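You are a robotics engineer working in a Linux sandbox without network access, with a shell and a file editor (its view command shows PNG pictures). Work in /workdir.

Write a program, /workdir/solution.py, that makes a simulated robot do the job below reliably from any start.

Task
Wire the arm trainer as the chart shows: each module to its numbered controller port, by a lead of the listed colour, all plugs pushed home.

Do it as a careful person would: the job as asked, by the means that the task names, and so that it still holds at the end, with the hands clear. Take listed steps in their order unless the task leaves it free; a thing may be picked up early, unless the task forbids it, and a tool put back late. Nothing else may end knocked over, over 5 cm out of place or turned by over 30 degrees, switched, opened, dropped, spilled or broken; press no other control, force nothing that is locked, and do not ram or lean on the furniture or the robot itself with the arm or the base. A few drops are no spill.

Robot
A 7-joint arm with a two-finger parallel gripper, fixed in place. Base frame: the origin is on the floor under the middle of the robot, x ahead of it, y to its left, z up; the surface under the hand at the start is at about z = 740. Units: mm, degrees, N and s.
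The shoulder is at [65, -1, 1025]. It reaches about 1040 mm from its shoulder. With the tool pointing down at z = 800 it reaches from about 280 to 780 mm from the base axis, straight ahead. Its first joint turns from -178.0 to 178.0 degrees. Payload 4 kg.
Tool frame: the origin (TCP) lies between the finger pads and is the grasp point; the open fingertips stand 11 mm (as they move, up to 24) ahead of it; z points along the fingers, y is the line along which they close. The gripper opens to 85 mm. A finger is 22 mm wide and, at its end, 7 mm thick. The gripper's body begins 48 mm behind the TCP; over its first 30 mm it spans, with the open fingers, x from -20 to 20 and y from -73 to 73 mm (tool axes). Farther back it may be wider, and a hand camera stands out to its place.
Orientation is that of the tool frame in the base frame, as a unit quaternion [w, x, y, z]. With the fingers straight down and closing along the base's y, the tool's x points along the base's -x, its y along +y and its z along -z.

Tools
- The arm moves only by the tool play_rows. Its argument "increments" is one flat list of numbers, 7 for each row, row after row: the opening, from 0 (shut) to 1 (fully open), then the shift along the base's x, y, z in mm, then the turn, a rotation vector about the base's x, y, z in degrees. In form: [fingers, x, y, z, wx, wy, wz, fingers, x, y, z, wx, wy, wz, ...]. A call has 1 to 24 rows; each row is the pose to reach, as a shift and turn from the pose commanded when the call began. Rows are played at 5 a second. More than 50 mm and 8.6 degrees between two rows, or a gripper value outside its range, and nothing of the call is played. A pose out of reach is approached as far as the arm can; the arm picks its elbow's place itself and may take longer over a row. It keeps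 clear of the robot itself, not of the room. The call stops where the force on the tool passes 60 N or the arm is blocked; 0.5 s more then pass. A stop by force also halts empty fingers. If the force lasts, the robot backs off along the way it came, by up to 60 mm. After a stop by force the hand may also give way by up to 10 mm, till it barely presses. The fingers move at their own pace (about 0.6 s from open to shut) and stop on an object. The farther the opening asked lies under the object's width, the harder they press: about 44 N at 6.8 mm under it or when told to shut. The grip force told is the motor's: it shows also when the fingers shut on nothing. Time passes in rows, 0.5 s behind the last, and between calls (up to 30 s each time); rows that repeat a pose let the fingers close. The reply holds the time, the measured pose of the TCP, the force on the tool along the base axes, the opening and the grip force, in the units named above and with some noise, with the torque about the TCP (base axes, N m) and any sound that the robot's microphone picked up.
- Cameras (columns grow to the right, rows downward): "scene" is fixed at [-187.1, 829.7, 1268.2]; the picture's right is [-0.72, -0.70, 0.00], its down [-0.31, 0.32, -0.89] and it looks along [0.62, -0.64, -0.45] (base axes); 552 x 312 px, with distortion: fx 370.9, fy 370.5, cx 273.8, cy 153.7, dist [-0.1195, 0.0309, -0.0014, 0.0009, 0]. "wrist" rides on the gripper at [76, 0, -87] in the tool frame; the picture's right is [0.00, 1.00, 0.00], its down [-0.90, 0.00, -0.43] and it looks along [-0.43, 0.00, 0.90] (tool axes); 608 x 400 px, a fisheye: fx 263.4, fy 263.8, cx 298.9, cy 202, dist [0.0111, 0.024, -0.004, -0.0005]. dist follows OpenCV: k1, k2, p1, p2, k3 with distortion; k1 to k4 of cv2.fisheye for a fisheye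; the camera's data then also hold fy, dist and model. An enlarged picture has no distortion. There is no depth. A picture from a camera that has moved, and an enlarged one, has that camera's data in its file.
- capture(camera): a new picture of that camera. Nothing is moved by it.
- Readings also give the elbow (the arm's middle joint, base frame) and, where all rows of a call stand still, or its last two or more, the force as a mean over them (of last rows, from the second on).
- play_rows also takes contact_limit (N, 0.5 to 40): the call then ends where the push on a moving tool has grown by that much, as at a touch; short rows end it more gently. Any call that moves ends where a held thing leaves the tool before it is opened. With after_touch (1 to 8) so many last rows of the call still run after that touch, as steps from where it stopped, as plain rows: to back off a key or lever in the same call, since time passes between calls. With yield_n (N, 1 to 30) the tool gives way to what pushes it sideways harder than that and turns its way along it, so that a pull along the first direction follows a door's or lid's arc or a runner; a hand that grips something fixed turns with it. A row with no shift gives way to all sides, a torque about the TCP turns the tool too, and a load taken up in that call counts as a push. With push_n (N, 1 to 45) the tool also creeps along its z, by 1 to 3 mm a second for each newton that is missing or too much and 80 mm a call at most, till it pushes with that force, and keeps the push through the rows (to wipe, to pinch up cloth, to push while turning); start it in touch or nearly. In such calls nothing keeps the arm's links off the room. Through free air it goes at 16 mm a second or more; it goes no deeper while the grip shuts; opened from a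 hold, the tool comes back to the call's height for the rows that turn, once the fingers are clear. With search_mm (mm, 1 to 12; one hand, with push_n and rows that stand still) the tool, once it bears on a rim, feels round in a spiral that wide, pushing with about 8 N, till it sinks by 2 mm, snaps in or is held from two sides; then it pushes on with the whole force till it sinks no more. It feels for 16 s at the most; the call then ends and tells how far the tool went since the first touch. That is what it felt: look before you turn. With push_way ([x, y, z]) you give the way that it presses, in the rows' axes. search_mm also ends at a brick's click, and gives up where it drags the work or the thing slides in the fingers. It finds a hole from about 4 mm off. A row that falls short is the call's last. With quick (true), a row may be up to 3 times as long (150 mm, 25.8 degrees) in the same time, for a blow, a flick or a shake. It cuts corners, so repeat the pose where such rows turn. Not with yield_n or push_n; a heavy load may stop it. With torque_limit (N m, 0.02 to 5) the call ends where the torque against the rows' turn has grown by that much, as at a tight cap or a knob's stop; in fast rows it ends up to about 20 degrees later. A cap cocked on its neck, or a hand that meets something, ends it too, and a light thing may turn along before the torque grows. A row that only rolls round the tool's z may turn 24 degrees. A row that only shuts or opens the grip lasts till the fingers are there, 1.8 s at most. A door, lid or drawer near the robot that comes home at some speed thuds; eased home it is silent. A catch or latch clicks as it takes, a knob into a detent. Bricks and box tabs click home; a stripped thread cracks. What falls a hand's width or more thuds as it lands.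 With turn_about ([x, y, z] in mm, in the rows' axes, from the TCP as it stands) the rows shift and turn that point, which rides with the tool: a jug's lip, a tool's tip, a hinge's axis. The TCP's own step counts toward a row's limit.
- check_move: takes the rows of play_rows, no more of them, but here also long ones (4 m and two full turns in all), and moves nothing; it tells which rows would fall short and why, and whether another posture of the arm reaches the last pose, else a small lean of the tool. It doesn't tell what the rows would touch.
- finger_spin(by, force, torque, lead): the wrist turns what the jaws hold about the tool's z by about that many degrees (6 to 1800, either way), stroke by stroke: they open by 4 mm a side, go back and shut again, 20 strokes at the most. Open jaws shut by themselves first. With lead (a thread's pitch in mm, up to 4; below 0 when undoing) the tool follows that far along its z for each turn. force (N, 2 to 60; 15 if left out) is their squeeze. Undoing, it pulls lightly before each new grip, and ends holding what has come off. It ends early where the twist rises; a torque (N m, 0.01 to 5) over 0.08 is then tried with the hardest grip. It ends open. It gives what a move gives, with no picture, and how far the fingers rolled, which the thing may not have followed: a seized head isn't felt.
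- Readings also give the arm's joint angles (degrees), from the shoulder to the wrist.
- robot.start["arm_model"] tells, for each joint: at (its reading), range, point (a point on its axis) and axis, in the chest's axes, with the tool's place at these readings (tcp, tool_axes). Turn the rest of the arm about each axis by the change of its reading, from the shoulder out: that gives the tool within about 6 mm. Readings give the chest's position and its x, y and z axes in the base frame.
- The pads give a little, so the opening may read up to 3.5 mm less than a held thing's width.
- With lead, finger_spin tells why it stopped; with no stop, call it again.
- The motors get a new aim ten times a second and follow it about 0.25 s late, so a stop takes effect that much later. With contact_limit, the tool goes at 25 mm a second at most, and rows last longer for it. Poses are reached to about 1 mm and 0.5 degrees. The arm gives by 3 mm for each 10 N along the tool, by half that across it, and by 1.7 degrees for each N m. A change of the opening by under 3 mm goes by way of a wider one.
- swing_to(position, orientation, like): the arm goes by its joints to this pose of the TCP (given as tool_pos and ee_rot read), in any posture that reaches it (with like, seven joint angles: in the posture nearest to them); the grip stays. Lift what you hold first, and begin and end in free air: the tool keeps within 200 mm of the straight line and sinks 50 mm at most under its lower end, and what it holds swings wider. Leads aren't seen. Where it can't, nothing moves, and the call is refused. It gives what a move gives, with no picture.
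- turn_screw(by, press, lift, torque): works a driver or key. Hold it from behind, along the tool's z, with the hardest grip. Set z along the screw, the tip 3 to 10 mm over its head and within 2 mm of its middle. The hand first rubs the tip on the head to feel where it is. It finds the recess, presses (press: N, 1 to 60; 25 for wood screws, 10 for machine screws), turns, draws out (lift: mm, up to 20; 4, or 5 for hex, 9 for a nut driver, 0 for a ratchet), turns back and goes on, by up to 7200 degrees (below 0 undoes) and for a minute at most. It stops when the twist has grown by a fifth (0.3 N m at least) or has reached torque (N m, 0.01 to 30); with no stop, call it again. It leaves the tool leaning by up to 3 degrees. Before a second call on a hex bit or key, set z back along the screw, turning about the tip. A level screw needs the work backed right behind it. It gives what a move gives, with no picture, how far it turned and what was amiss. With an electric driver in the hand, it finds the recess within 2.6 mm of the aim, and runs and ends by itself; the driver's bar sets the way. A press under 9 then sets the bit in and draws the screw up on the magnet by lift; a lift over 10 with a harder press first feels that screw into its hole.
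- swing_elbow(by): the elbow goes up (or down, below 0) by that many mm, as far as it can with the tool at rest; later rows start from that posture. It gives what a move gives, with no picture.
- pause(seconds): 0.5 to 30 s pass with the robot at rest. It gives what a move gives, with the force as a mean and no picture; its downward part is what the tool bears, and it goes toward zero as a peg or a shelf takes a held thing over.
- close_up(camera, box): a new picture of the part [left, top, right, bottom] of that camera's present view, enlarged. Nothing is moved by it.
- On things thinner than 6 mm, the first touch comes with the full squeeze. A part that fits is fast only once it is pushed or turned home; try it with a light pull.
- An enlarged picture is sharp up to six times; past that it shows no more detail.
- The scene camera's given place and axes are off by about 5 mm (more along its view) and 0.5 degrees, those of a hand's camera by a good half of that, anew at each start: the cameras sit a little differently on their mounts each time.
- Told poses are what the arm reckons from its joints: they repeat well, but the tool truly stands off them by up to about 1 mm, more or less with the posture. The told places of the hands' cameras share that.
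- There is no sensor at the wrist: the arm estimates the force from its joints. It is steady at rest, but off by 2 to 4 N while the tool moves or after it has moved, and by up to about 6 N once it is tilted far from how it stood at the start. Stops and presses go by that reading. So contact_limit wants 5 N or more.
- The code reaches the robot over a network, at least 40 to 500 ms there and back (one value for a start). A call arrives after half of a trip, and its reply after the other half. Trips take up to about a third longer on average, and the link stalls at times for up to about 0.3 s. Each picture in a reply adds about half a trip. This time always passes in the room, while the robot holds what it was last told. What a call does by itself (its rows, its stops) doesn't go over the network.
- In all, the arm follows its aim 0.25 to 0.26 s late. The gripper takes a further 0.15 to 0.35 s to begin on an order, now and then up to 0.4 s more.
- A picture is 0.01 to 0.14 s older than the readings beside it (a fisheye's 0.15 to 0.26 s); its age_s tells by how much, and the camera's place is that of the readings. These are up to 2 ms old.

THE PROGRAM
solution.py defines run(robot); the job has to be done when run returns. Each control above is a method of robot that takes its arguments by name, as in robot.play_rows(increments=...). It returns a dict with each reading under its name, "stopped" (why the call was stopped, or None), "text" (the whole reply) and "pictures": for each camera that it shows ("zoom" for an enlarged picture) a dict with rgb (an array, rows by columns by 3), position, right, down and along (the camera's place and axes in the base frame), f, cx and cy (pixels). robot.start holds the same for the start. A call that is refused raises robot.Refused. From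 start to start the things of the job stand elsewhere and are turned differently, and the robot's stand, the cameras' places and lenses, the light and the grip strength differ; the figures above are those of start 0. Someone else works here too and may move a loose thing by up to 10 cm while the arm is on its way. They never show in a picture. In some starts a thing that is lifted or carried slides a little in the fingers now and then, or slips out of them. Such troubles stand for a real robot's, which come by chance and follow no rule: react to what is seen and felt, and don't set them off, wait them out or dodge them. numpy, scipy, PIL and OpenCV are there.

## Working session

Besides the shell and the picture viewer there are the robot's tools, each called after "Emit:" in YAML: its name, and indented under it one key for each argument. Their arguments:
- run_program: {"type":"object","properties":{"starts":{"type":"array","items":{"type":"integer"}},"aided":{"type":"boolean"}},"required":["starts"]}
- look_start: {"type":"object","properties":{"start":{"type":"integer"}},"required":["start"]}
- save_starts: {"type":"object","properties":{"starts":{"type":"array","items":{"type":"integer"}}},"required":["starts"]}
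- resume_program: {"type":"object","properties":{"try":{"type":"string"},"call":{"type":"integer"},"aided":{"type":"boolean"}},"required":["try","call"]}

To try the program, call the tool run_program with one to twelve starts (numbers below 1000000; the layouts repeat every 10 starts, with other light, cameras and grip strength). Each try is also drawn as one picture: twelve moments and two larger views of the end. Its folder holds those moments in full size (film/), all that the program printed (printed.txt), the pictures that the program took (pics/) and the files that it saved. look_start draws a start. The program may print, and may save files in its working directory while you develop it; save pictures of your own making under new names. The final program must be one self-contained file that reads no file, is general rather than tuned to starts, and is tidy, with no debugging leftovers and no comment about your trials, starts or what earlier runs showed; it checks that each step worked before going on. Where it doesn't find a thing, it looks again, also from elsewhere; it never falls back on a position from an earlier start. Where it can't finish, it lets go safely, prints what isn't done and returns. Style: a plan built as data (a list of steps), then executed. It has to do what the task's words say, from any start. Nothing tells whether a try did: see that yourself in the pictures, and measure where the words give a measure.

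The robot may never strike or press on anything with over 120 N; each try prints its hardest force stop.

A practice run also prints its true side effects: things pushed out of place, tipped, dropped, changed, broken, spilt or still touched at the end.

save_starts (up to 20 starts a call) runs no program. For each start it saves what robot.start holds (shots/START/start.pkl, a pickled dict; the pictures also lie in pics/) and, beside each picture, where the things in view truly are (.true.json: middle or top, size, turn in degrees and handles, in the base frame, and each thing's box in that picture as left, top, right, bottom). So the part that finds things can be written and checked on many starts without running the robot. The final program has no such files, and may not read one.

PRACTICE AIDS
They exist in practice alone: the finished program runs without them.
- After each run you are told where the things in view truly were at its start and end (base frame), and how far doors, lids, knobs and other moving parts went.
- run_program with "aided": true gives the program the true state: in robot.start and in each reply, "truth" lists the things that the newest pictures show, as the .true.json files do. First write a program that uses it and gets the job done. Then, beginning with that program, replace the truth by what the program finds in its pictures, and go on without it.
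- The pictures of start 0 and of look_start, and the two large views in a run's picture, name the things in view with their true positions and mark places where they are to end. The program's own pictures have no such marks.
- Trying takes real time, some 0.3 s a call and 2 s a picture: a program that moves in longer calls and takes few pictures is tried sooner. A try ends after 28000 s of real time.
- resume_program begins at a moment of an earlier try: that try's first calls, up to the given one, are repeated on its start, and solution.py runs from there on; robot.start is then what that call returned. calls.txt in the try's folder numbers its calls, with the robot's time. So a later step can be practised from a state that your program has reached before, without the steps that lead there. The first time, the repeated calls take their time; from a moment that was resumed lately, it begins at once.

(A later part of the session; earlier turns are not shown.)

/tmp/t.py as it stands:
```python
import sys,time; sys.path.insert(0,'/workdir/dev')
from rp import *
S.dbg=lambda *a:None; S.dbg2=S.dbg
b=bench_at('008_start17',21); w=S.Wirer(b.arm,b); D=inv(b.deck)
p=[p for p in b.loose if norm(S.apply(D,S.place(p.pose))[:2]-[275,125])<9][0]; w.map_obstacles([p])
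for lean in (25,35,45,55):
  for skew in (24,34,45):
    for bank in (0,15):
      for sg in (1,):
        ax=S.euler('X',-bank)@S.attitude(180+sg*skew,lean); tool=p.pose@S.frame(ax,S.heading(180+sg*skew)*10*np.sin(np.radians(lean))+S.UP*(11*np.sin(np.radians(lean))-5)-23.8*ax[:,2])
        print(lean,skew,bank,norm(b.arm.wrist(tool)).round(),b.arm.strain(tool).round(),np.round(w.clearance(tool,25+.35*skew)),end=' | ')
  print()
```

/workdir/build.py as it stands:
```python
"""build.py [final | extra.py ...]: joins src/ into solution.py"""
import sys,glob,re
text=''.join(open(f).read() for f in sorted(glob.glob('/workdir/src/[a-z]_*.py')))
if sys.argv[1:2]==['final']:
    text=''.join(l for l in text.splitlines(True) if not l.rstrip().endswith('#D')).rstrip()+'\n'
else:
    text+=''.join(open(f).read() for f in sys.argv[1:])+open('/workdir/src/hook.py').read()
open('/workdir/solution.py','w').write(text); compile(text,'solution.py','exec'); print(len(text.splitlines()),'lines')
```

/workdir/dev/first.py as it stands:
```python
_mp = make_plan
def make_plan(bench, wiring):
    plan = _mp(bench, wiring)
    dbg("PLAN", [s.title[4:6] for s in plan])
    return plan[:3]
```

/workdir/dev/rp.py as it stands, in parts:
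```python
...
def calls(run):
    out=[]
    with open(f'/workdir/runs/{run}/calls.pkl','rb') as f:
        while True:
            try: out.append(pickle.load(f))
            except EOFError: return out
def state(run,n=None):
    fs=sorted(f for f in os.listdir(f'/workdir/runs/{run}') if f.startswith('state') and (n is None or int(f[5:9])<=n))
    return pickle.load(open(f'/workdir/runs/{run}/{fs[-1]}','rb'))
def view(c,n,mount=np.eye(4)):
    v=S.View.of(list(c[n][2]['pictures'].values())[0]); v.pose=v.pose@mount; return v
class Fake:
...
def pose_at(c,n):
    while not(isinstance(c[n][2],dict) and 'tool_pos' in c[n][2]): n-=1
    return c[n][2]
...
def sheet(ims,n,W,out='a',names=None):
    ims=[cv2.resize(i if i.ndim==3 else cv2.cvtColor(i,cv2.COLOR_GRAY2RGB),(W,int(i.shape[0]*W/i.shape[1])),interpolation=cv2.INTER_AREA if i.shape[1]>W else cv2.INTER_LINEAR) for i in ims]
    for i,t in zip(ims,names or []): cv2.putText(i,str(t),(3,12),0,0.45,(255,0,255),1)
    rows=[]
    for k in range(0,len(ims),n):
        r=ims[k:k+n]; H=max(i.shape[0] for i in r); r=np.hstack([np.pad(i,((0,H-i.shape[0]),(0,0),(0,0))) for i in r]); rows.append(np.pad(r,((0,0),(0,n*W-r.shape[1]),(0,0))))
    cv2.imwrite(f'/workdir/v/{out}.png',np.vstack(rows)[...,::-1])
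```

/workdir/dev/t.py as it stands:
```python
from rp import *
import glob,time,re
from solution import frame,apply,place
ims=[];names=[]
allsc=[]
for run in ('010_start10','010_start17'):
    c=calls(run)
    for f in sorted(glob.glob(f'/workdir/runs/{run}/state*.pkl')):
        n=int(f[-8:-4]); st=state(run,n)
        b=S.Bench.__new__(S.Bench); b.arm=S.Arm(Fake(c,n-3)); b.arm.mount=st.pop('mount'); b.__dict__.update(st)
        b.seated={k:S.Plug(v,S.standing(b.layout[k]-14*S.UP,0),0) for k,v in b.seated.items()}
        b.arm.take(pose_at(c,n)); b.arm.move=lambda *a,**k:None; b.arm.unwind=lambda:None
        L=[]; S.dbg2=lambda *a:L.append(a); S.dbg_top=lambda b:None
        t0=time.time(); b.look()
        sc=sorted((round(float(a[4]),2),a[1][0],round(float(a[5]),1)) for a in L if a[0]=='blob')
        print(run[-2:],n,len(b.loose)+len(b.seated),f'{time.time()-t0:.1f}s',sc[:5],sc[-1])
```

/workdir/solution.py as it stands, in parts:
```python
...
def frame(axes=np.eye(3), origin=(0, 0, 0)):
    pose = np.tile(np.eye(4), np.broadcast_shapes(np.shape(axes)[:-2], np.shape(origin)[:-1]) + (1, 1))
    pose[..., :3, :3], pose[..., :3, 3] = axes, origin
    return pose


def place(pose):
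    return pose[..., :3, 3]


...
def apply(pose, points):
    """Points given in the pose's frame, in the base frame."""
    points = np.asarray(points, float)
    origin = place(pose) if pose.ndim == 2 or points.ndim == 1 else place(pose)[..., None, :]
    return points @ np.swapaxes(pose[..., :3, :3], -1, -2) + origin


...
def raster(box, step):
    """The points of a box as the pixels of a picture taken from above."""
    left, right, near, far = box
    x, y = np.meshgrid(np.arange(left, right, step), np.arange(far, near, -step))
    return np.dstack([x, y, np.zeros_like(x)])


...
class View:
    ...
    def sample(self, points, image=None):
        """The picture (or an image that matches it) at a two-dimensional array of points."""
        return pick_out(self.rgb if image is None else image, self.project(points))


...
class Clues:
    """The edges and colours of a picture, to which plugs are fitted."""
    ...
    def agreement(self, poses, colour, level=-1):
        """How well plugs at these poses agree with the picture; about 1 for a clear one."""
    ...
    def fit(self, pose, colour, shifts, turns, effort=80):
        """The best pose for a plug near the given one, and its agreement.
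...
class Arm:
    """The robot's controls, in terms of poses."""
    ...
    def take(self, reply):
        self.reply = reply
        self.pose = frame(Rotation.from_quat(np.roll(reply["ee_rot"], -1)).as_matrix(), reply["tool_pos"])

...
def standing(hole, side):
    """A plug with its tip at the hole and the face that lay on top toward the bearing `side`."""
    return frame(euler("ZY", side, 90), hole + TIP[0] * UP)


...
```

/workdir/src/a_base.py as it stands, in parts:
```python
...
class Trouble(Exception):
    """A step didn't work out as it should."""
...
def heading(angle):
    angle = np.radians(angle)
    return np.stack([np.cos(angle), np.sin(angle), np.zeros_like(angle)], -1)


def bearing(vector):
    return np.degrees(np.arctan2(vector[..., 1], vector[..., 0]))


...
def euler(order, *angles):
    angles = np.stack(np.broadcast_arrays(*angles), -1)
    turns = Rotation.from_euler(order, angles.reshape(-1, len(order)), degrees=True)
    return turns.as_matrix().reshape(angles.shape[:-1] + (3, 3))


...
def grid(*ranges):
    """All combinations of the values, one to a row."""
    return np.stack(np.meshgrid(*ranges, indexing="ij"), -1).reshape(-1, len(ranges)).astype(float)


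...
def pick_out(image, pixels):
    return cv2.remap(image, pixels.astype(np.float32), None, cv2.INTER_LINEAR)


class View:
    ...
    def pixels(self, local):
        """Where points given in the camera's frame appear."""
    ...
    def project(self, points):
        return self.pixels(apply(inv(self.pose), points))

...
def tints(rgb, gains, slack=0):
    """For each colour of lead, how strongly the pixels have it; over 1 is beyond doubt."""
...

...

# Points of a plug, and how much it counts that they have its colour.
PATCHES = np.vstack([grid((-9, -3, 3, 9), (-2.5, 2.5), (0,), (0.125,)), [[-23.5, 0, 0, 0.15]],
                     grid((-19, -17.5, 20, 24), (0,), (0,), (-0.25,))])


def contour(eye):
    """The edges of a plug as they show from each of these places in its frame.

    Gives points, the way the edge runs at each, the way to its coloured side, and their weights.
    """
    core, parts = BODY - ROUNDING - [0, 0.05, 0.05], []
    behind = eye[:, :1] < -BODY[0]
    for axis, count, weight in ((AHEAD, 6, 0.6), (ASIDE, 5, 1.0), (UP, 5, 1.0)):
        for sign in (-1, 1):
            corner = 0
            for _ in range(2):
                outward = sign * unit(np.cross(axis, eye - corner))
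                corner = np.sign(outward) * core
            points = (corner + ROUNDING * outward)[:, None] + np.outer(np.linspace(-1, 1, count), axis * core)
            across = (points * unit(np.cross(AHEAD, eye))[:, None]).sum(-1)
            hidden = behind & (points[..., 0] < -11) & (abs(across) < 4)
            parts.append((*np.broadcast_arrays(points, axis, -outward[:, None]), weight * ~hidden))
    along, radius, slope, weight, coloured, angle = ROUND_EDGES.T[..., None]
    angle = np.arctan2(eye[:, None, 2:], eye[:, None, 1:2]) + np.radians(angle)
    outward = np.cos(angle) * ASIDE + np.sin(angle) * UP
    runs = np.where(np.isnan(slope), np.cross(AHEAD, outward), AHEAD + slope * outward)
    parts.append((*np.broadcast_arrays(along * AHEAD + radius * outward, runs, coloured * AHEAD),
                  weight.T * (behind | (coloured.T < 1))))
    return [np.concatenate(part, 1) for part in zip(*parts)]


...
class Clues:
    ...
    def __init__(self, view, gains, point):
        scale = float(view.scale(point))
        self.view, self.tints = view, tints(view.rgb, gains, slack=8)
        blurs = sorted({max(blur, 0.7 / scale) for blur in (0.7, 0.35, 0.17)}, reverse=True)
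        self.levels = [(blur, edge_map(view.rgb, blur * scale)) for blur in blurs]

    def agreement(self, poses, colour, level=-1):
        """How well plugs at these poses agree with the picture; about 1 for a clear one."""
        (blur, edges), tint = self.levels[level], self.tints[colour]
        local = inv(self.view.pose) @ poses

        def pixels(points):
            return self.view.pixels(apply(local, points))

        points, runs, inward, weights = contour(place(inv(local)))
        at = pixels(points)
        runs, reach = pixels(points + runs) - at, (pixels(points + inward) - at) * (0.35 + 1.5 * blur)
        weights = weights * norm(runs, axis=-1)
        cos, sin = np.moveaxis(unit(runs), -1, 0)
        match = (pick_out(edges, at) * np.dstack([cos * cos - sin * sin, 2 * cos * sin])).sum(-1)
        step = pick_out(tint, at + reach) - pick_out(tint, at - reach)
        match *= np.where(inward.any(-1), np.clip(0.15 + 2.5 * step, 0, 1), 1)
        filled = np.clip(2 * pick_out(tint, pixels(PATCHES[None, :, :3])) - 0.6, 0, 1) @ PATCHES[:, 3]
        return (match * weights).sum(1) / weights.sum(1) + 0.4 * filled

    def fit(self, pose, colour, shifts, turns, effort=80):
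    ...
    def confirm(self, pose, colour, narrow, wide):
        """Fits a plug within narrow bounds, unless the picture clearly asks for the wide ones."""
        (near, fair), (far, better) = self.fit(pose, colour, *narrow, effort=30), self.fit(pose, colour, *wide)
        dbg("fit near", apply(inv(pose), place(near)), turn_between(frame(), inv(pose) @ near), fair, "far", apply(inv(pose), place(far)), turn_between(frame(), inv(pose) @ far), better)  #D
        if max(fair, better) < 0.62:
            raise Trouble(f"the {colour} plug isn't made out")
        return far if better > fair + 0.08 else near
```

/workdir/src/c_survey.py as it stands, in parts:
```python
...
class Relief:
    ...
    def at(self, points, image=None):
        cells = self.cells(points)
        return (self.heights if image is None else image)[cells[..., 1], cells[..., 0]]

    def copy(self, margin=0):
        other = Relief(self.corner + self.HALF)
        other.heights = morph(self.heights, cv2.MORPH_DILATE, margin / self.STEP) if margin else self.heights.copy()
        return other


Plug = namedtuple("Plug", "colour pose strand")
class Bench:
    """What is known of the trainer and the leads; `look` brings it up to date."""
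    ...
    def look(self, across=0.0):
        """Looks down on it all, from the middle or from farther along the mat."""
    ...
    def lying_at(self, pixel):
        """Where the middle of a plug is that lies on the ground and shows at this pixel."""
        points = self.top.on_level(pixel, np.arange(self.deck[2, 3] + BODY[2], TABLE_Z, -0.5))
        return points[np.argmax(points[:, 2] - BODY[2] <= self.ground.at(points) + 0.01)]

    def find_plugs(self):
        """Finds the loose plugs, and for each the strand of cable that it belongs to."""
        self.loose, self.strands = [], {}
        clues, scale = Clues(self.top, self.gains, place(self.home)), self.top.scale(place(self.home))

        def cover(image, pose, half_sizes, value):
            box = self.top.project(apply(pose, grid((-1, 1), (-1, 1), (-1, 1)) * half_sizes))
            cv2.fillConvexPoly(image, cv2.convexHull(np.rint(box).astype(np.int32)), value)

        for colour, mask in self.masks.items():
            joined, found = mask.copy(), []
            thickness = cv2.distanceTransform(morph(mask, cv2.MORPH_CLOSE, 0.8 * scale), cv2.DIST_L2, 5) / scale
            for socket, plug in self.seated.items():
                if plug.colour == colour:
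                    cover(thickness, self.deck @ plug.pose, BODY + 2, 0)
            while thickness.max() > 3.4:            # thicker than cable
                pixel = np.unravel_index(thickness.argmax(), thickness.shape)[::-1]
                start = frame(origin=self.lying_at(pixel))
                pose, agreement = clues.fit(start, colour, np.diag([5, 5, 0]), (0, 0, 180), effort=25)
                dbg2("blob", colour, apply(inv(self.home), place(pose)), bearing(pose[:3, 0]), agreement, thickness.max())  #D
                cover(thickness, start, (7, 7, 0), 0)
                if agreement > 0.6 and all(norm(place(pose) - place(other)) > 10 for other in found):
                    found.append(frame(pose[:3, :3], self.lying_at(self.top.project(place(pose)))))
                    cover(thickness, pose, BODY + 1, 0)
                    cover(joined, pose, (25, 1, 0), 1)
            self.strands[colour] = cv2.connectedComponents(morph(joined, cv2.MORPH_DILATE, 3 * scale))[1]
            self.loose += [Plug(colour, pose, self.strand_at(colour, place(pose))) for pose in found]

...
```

```bash
cd /workdir; python - <<'E'
s=open('src/a_base.py').read()
i=s.index("# Points on the edges of pin and boot"); j=s.index("# Points of a plug, and how much")
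s=s[:i]+'''# Points on the edges of pin and boot: place along the plug; radius; the edge's slope, if it runs lengthwise;
# its weight; the way along the plug in which colour lies; angles round the plug from the camera's side.
ROUND_EDGES = np.array([(*edge, angle) for *edge, angles in [
    (26.75, 0.7, np.nan, 2.0, 0, (-25, 25)),
    (25.65, 1.2, -0.45, 1.0, 0, (-90, 90)),
    (23.5, 1.7, 0.0, 0.6, 0, (-90, 90)),
    (20.0, 1.7, 0.0, 0.6, 0, (-90, 90)),
    (-13.0, 3.9, np.nan, 1.2, 1, (-45, -15, 15, 45)),
    (-16.5, 3.3, 0.17, 0.6, 0, (-90, 90)),
    (-19.5, 2.8, 0.17, 0.6, 0, (-90, 90)),
    (-21.0, 1.9, np.nan, 1.5, -1, (-25, 25))] for angle in angles])

'''+s[j:]
s=s.replace("along, radius, angle, slope, weight, coloured = ROUND_EDGES.T","along, radius, slope, weight, coloured, angle = ROUND_EDGES.T")
open('src/a_base.py','w').write(s)
E
grep -n "def fit\|def confirm\|def find_plugs\|^ROUND_EDGES" src/*.py; python build.py dev/first.py; cd dev; python t.py
```

```text
src/a_base.py:265:ROUND_EDGES = np.array([(*edge, angle) for *edge, angles in [
src/a_base.py:343:    def fit(self, pose, colour, shifts, turns, effort=80):
src/a_base.py:363:    def confirm(self, pose, colour, narrow, wide):
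src/c_survey.py:354:    def find_plugs(self):
1398 lines
10 21 22 2.4s [(0.72, 'g', 4.2), (0.74, 'g', 5.9), (0.98, 'g', 6.1), (0.98, 'g', 6.5), (0.99, 'r', 6.5)] (1.12, 'o', 8.5)
10 45 22 2.1s [(0.7, 'g', 5.6), (0.7, 'g', 9.4), (0.71, 'g', 4.2), (0.98, 'g', 6.5), (0.98, 'r', 6.5)] (1.1, 'b', 8.4)
10 95 22 2.1s [(0.67, 'g', 4.2), (0.68, 'g', 5.9), (0.83, 'r', 6.5), (0.89, 'g', 7.1), (0.99, 'r', 7.2)] (1.12, 'o', 8.5)
10 121 22 2.2s [(0.44, 'g', 3.6), (0.5, 'g', 3.6), (0.7, 'g', 4.2), (0.71, 'g', 5.9), (0.85, 'g', 7.1)] (1.13, 'o', 8.5)
10 135 23 2.5s [(0.62, 'g', 3.5), (0.67, 'g', 4.0), (0.72, 'g', 5.9), (0.84, 'g', 7.1), (0.9, 'g', 7.5)] (1.14, 'o', 7.8)
10 166 23 2.7s [(0.57, 'g', 4.0), (0.63, 'g', 3.9), (0.7, 'g', 4.7), (0.75, 'g', 5.2), (0.87, 'g', 8.4)] (1.15, 'g', 8.7)
17 20 22 2.5s [(0.68, 'g', 4.3), (0.69, 'g', 5.8), (0.82, 'r', 6.5), (0.95, 'g', 6.5), (0.96, 'g', 6.5)] (1.1, 'b', 8.4)
17 44 22 2.5s [(0.57, 'g', 4.2), (0.67, 'g', 4.0), (0.74, 'g', 5.7), (0.96, 'g', 6.5), (0.97, 'g', 6.5)] (1.1, 'o', 8.4)
17 70 22 2.6s [(0.69, 'g', 4.2), (0.72, 'g', 5.8), (0.75, 'g', 8.3), (0.95, 'g', 6.5), (0.95, 'r', 7.0)] (1.09, 'o', 8.4)
17 122 22 2.6s [(0.7, 'g', 4.0), (0.71, 'g', 6.0), (0.94, 'g', 6.5), (0.95, 'y', 6.5), (0.96, 'b', 6.5)] (1.09, 'o', 8.4)
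17 136 22 2.8s [(0.58, 'g', 3.9), (0.58, 'g', 5.7), (0.68, 'g', 4.0), (0.72, 'g', 5.8), (0.85, 'g', 7.9)] (1.11, 'o', 8.4)
17 150 22 2.7s [(0.68, 'g', 6.0), (0.69, 'g', 4.0), (0.94, 'g', 6.5), (0.95, 'g', 6.5), (0.96, 'r', 6.5)] (1.08, 'o', 8.4)
17 164 22 2.5s [(0.71, 'g', 5.8), (0.72, 'g', 5.6), (0.94, 'b', 7.1), (0.94, 'g', 6.5), (0.96, 'g', 6.5)] (1.13, 'o', 8.4)
17 214 23 2.4s [(0.51, 'g', 4.2), (0.67, 'g', 4.5), (0.7, 'g', 3.9), (0.71, 'g', 5.1), (0.8, 'b', 6.5)] (1.13, 'o', 7.8)
17 228 22 2.1s [(0.71, 'g', 4.0), (0.73, 'g', 5.8), (0.82, 'g', 7.8), (0.92, 'g', 6.5), (0.95, 'r', 6.5)] (1.08, 'o', 8.4)
17 272 21 2.2s [(0.52, 'g', 3.9), (0.58, 'g', 3.9), (0.72, 'g', 6.0), (0.81, 'g', 6.5), (0.82, 'g', 6.0)] (1.17, 'o', 8.4)
17 320 22 2.3s [(0.7, 'g', 4.2), (0.72, 'g', 5.8), (0.78, 'g', 7.8), (0.96, 'r', 6.5), (0.96, 'r', 7.0)] (1.08, 'o', 8.4)
17 341 22 2.2s [(0.42, 'o', 3.8), (0.7, 'g', 4.0), (0.71, 'g', 5.7), (0.77, 'g', 7.8), (0.81, 'o', 7.4)] (1.07, 'b', 8.4)
17 368 22 2.1s [(0.61, 'g', 4.9), (0.7, 'g', 4.3), (0.72, 'g', 5.8), (0.95, 'g', 6.5), (0.95, 'g', 6.5)] (1.12, 'o', 7.4)
17 376 22 2.1s [(0.63, 'g', 4.9), (0.7, 'g', 4.2), (0.73, 'g', 5.6), (0.95, 'g', 6.5), (0.95, 'y', 6.5)] (1.15, 'o', 7.4)
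17 384 22 2.3s [(0.43, 'o', 4.9), (0.6, 'g', 5.2), (0.61, 'g', 3.8), (0.69, 'g', 4.5), (0.74, 'g', 5.2)] (1.14, 'o', 9.0)
17 392 21 2.2s [(0.44, 'o', 3.6), (0.6, 'g', 3.9), (0.68, 'g', 4.7), (0.73, 'g', 6.1), (0.81, 'g', 6.0)] (1.11, 'y', 6.5)
17 400 22 2.3s [(0.62, 'g', 5.2), (0.69, 'g', 4.3), (0.73, 'g', 5.8), (0.93, 'g', 6.5), (0.97, 'g', 6.5)] (1.1, 'o', 7.5)
17 408 22 2.1s [(0.62, 'g', 4.8), (0.68, 'g', 5.8), (0.7, 'g', 4.0), (0.92, 'r', 7.1), (0.95, 'g', 6.5)] (1.11, 'o', 7.4)
17 416 24 2.5s [(0.42, 'o', 5.1), (0.61, 'g', 3.8), (0.68, 'g', 5.2), (0.7, 'g', 3.9), (0.71, 'g', 4.5)] (1.12, 'o', 7.8)
17 424 21 2.4s [(0.45, 'o', 3.6), (0.6, 'g', 3.8), (0.66, 'g', 4.5), (0.72, 'g', 5.8), (0.78, 'g', 6.5)] (1.12, 'y', 6.7)
17 432 22 2.4s [(0.62, 'g', 4.9), (0.69, 'g', 4.2), (0.69, 'g', 5.8), (0.94, 'r', 6.5), (0.96, 'g', 6.5)] (1.14, 'o', 7.4)
17 488 21 2.4s [(0.49, 'g', 3.5), (0.49, 'g', 4.3), (0.69, 'g', 4.2), (0.71, 'g', 5.8), (0.95, 'g', 6.5)] (1.14, 'o', 7.5)
17 541 22 2.5s [(0.45, 'g', 3.8), (0.52, 'g', 3.5), (0.55, 'o', 4.5), (0.57, 'g', 3.9), (0.69, 'g', 4.5)] (1.12, 'o', 7.8)
17 551 21 2.5s [(0.47, 'o', 3.5), (0.51, 'g', 3.5), (0.59, 'g', 3.8), (0.71, 'g', 4.9), (0.74, 'g', 6.0)] (1.13, 'y', 6.9)
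17 561 22 2.5s [(0.55, 'g', 3.8), (0.62, 'g', 5.6), (0.67, 'g', 4.2), (0.73, 'g', 5.8), (0.83, 'r', 7.1)] (1.16, 'o', 7.3)
17 571 22 2.4s [(0.54, 'g', 3.5), (0.63, 'g', 5.8), (0.68, 'g', 3.9), (0.71, 'g', 5.8), (0.94, 'r', 6.5)] (1.14, 'o', 7.7)
17 582 23 2.7s [(0.49, 'o', 3.9), (0.53, 'g', 3.9), (0.65, 'g', 6.1), (0.67, 'g', 3.9), (0.72, 'g', 4.5)] (1.11, 'y', 6.9)
17 592 21 2.5s [(0.43, 'o', 3.6), (0.58, 'g', 3.8), (0.59, 'g', 3.5), (0.71, 'g', 5.7), (0.72, 'g', 6.0)] (1.13, 'o', 8.7)
17 602 22 2.4s [(0.56, 'g', 3.5), (0.68, 'g', 6.1), (0.72, 'g', 5.8), (0.75, 'g', 4.2), (0.95, 'g', 6.5)] (1.13, 'o', 7.8)
17 644 22 2.6s [(0.42, 'y', 3.5), (0.42, 'y', 3.8), (0.44, 'y', 4.5), (0.48, 'y', 5.2), (0.49, 'y', 4.3)] (1.12, 'o', 7.8)
17 652 22 2.6s [(0.42, 'y', 4.0), (0.44, 'y', 4.2), (0.48, 'y', 5.2), (0.49, 'y', 5.1), (0.55, 'g', 4.0)] (1.12, 'o', 7.8)
```

```bash
cd /workdir; python - <<'E'
s=open('src/c_survey.py').read()
s=s.replace("""                if agreement > 0.6 and all(norm(place(pose) - place(other)) > 10 for other in found):
""","""                on_part = self.solid.at(place(pose)) > self.ground.at(place(pose))      # parts have colours too
                if agreement > 0.62 + 0.18 * on_part and all(norm(place(pose) - place(p)) > 10 for p in found):
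""")
open('src/c_survey.py','w').write(s)
E
python build.py dev/first.py; cd dev; cat > t.py <<'E'
from rp import *
import glob,time,re
from solution import frame,apply,place
ims=[];names=[]
for run in ('010_start10','010_start17'):
    c=calls(run)
    for f in sorted(glob.glob(f'/workdir/runs/{run}/state*.pkl')):
        n=int(f[-8:-4]); st=state(run,n)
        b=S.Bench.__new__(S.Bench); b.arm=S.Arm(Fake(c,n-3)); b.arm.mount=st.pop('mount'); b.__dict__.update(st)
        b.seated={k:S.Plug(v,S.standing(b.layout[k]-14*S.UP,0),0) for k,v in b.seated.items()}
        b.arm.take(pose_at(c,n)); b.arm.move=lambda *a,**k:None; b.arm.unwind=lambda:None
        S.dbg_top=lambda b:None
        b.look(); cl=S.Clues(b.top,b.gains,place(b.home))
        if len(b.loose)+len(b.seated)!=20: print(run[-2:],n,len(b.loose)+len(b.seated))
        for p in b.loose:
            a=cl.agreement(p.pose[None],p.colour)[0]
            if a<0.9:
                q,a2=cl.fit(p.pose,p.colour,np.diag([5,5,0]),(0,0,180),effort=120)
                im=b.top.sample(apply(frame(b.home[:3,:3],place(p.pose)),S.raster((-40,40,-40,40),0.5))).copy()
                for pp,col in ((p.pose,(255,0,255)),(q,(255,255,255))):
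                    e=(apply(inv(frame(b.home[:3,:3],place(p.pose)))@pp,[[0,0,0],[27,0,0]])[:,:2]*[2,-2]+80).astype(int).tolist(); cv2.arrowedLine(im,*e,col,1)
                ims.append(im); names.append(f'{n} {a:.2f} {a2:.2f}')
print(len(ims)); sheet(ims[:50],10,160,'a',names)
E
python t.py
```

```text
1399 lines
17 368 19
17 384 19
17 488 19
17 541 19
105
```

View /workdir/v/a.png

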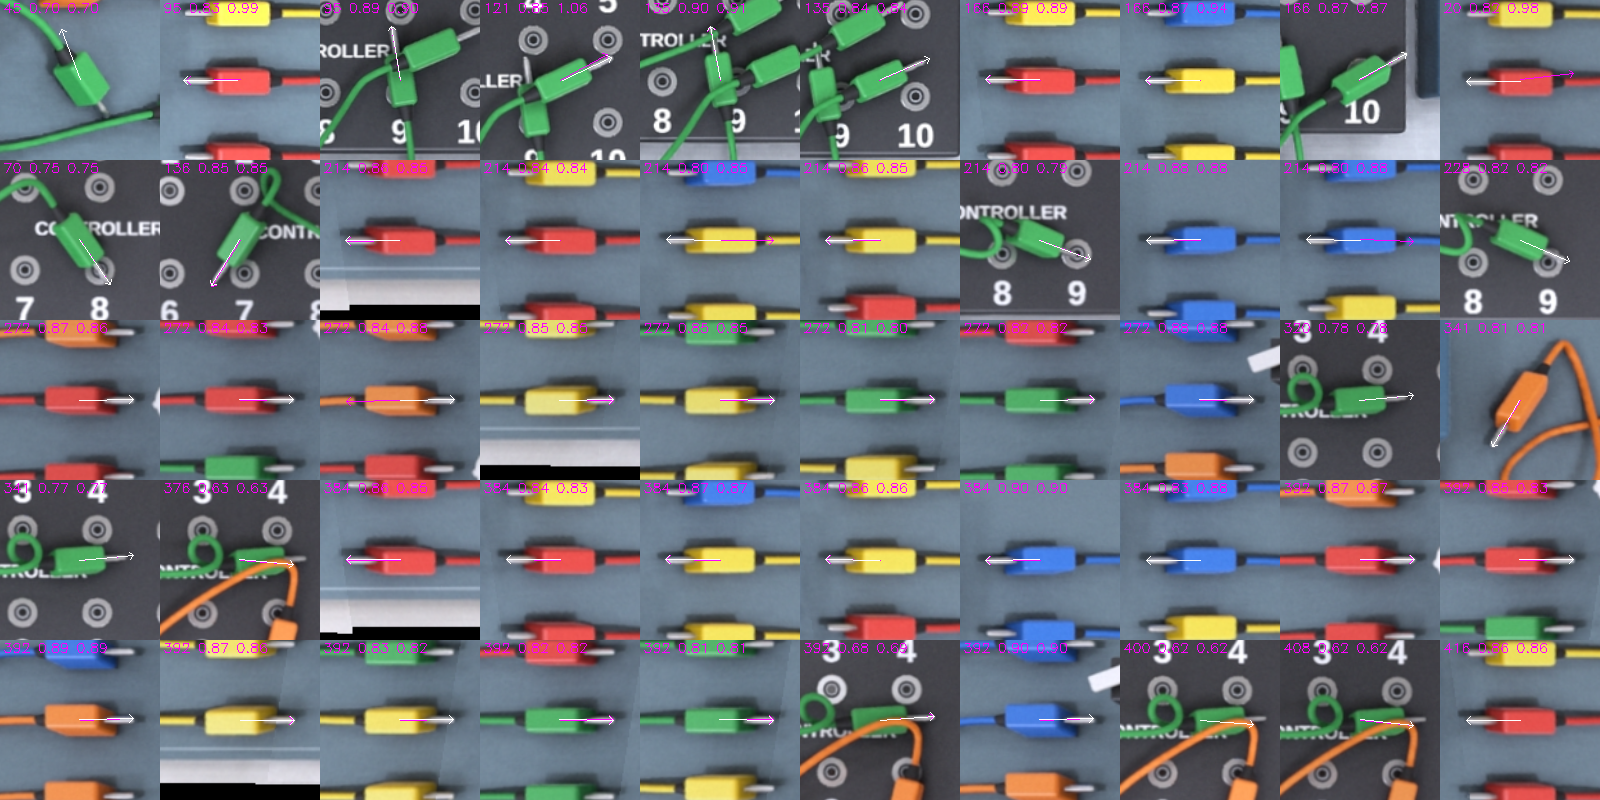

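```bash
cd /workdir; python - <<'E'
s=open('src/a_base.py').read()
s=s.replace('''                     grid((-19, -17.5, 20, 24), (0,), (0,), (-0.25,))])
''','''                     grid((-19, -17.5, 20, 24), (0,), (0,), (-0.25,))])
PIN_AND_BOOT = grid((19, 21.5, 24, -16.5, -18, -19.5), (0,), (0,))
REVERSED = frame(euler("Z", 180))
''')
s=s.replace('''        self.view, self.tints = view, tints(view.rgb, gains, slack=8)
''','''        self.view, self.tints = view, tints(view.rgb, gains, slack=8)
        self.shade = np.log(cv2.GaussianBlur(view.rgb.max(2).astype(np.float32), (0, 0), 0.4 * scale) + 10)
''')
s=s.replace('''        return (match * weights).sum(1) / weights.sum(1) + 0.4 * filled
''','''        gleam = np.tanh(2 * pick_out(self.shade, pixels(PIN_AND_BOOT[None])) @ np.sign(PIN_AND_BOOT[:, 0]) / 3)
        return (match * weights).sum(1) / weights.sum(1) + 0.3 * filled + 0.1 * gleam
''')
s=s.replace('''        if max(fair, better) < 0.62:
            raise Trouble(f"the {colour} plug isn't made out")
        return far if better > fair + 0.08 else near
''','''        return (far, better) if better > fair + 0.08 else (near, fair)
''')
open('src/a_base.py','w').write(s)
s=open('src/c_survey.py').read()
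s=s.replace('''                pose, agreement = clues.fit(start, colour, np.diag([5, 5, 0]), (0, 0, 180), effort=25)
''','''                rough, _ = clues.fit(start, colour, np.diag([5, 5, 0]), (0, 0, 180), effort=20)
                pose, agreement = max((clues.fit(guess, colour, np.diag([2, 2, 0]), (15, 10, 10), effort=15)
                                       for guess in (rough, rough @ REVERSED)), key=lambda fit: fit[1])
''')
s=s.replace("found.append(frame(pose[:3, :3], self.lying_at(self.top.project(place(pose)))))","""found.append(frame(euler("Z", bearing(pose[:3, 0])), self.lying_at(self.top.project(place(pose)))))""")
open('src/c_survey.py','w').write(s)
E
python build.py dev/first.py; cd dev; cat > t.py <<'E'
from rp import *
import glob,time,re
from solution import frame,apply,place
ims=[];names=[]; neg=[]
for run in ('010_start10','010_start17'):
    c=calls(run)
    for f in sorted(glob.glob(f'/workdir/runs/{run}/state*.pkl'))[:26]:
        n=int(f[-8:-4]); st=state(run,n)
        b=S.Bench.__new__(S.Bench); b.arm=S.Arm(Fake(c,n-3)); b.arm.mount=st.pop('mount'); b.__dict__.update(st)
        b.seated={k:S.Plug(v,S.standing(b.layout[k]-14*S.UP,0),0) for k,v in b.seated.items()}
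        b.arm.take(pose_at(c,n)); b.arm.move=lambda *a,**k:None; b.arm.unwind=lambda:None
        S.dbg_top=lambda b:None; L=[]; S.dbg2=lambda *a:L.append(a)
        t0=time.time(); b.look()
        if len(b.loose)+len(b.seated)!=20: print(run[-2:],n,len(b.loose)+len(b.seated),time.time()-t0)
        for a in L:
            if a[0]!='blob': continue
            p=apply(b.home,a[2]); wrong=abs(a[2][0])>230 and abs(abs(a[2][0])-275)<8 and S.heading(a[3])@b.home[:3,0]*a[2][0]>0
            if abs(a[2][0]+185)<22 and abs(a[2][1]+105)<22: neg.append(round(float(a[4]),2)); continue
            if 0.5<a[4]<0.85 or wrong:
                F=frame(b.home[:3,:3],p); im=b.top.sample(apply(F,S.raster((-40,40,-40,40),0.5))).copy()
                e=(apply(inv(F),[p,p+27*S.heading(a[3])])[:,:2]*[2,-2]+80).astype(int).tolist(); cv2.arrowedLine(im,*e,(255,0,255),1)
                ims.append(im); names.append(f'{n} {a[4]:.2f}'+' W'*int(wrong))
print(len(ims),sorted(neg)[-10:]); sheet(ims[:40],10,160,'a',names)
E
python t.py
```

```text
1403 lines
10 21 21 4.204425096511841
10 166 21 3.54559588432312
17 392 21 3.0537173748016357
17 488 19 3.225515365600586
17 541 19 3.4417436122894287
40 [0.75, 0.75, 0.75, 0.76, 0.77, 0.77, 0.77, 0.79, 0.79, 0.8]
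```

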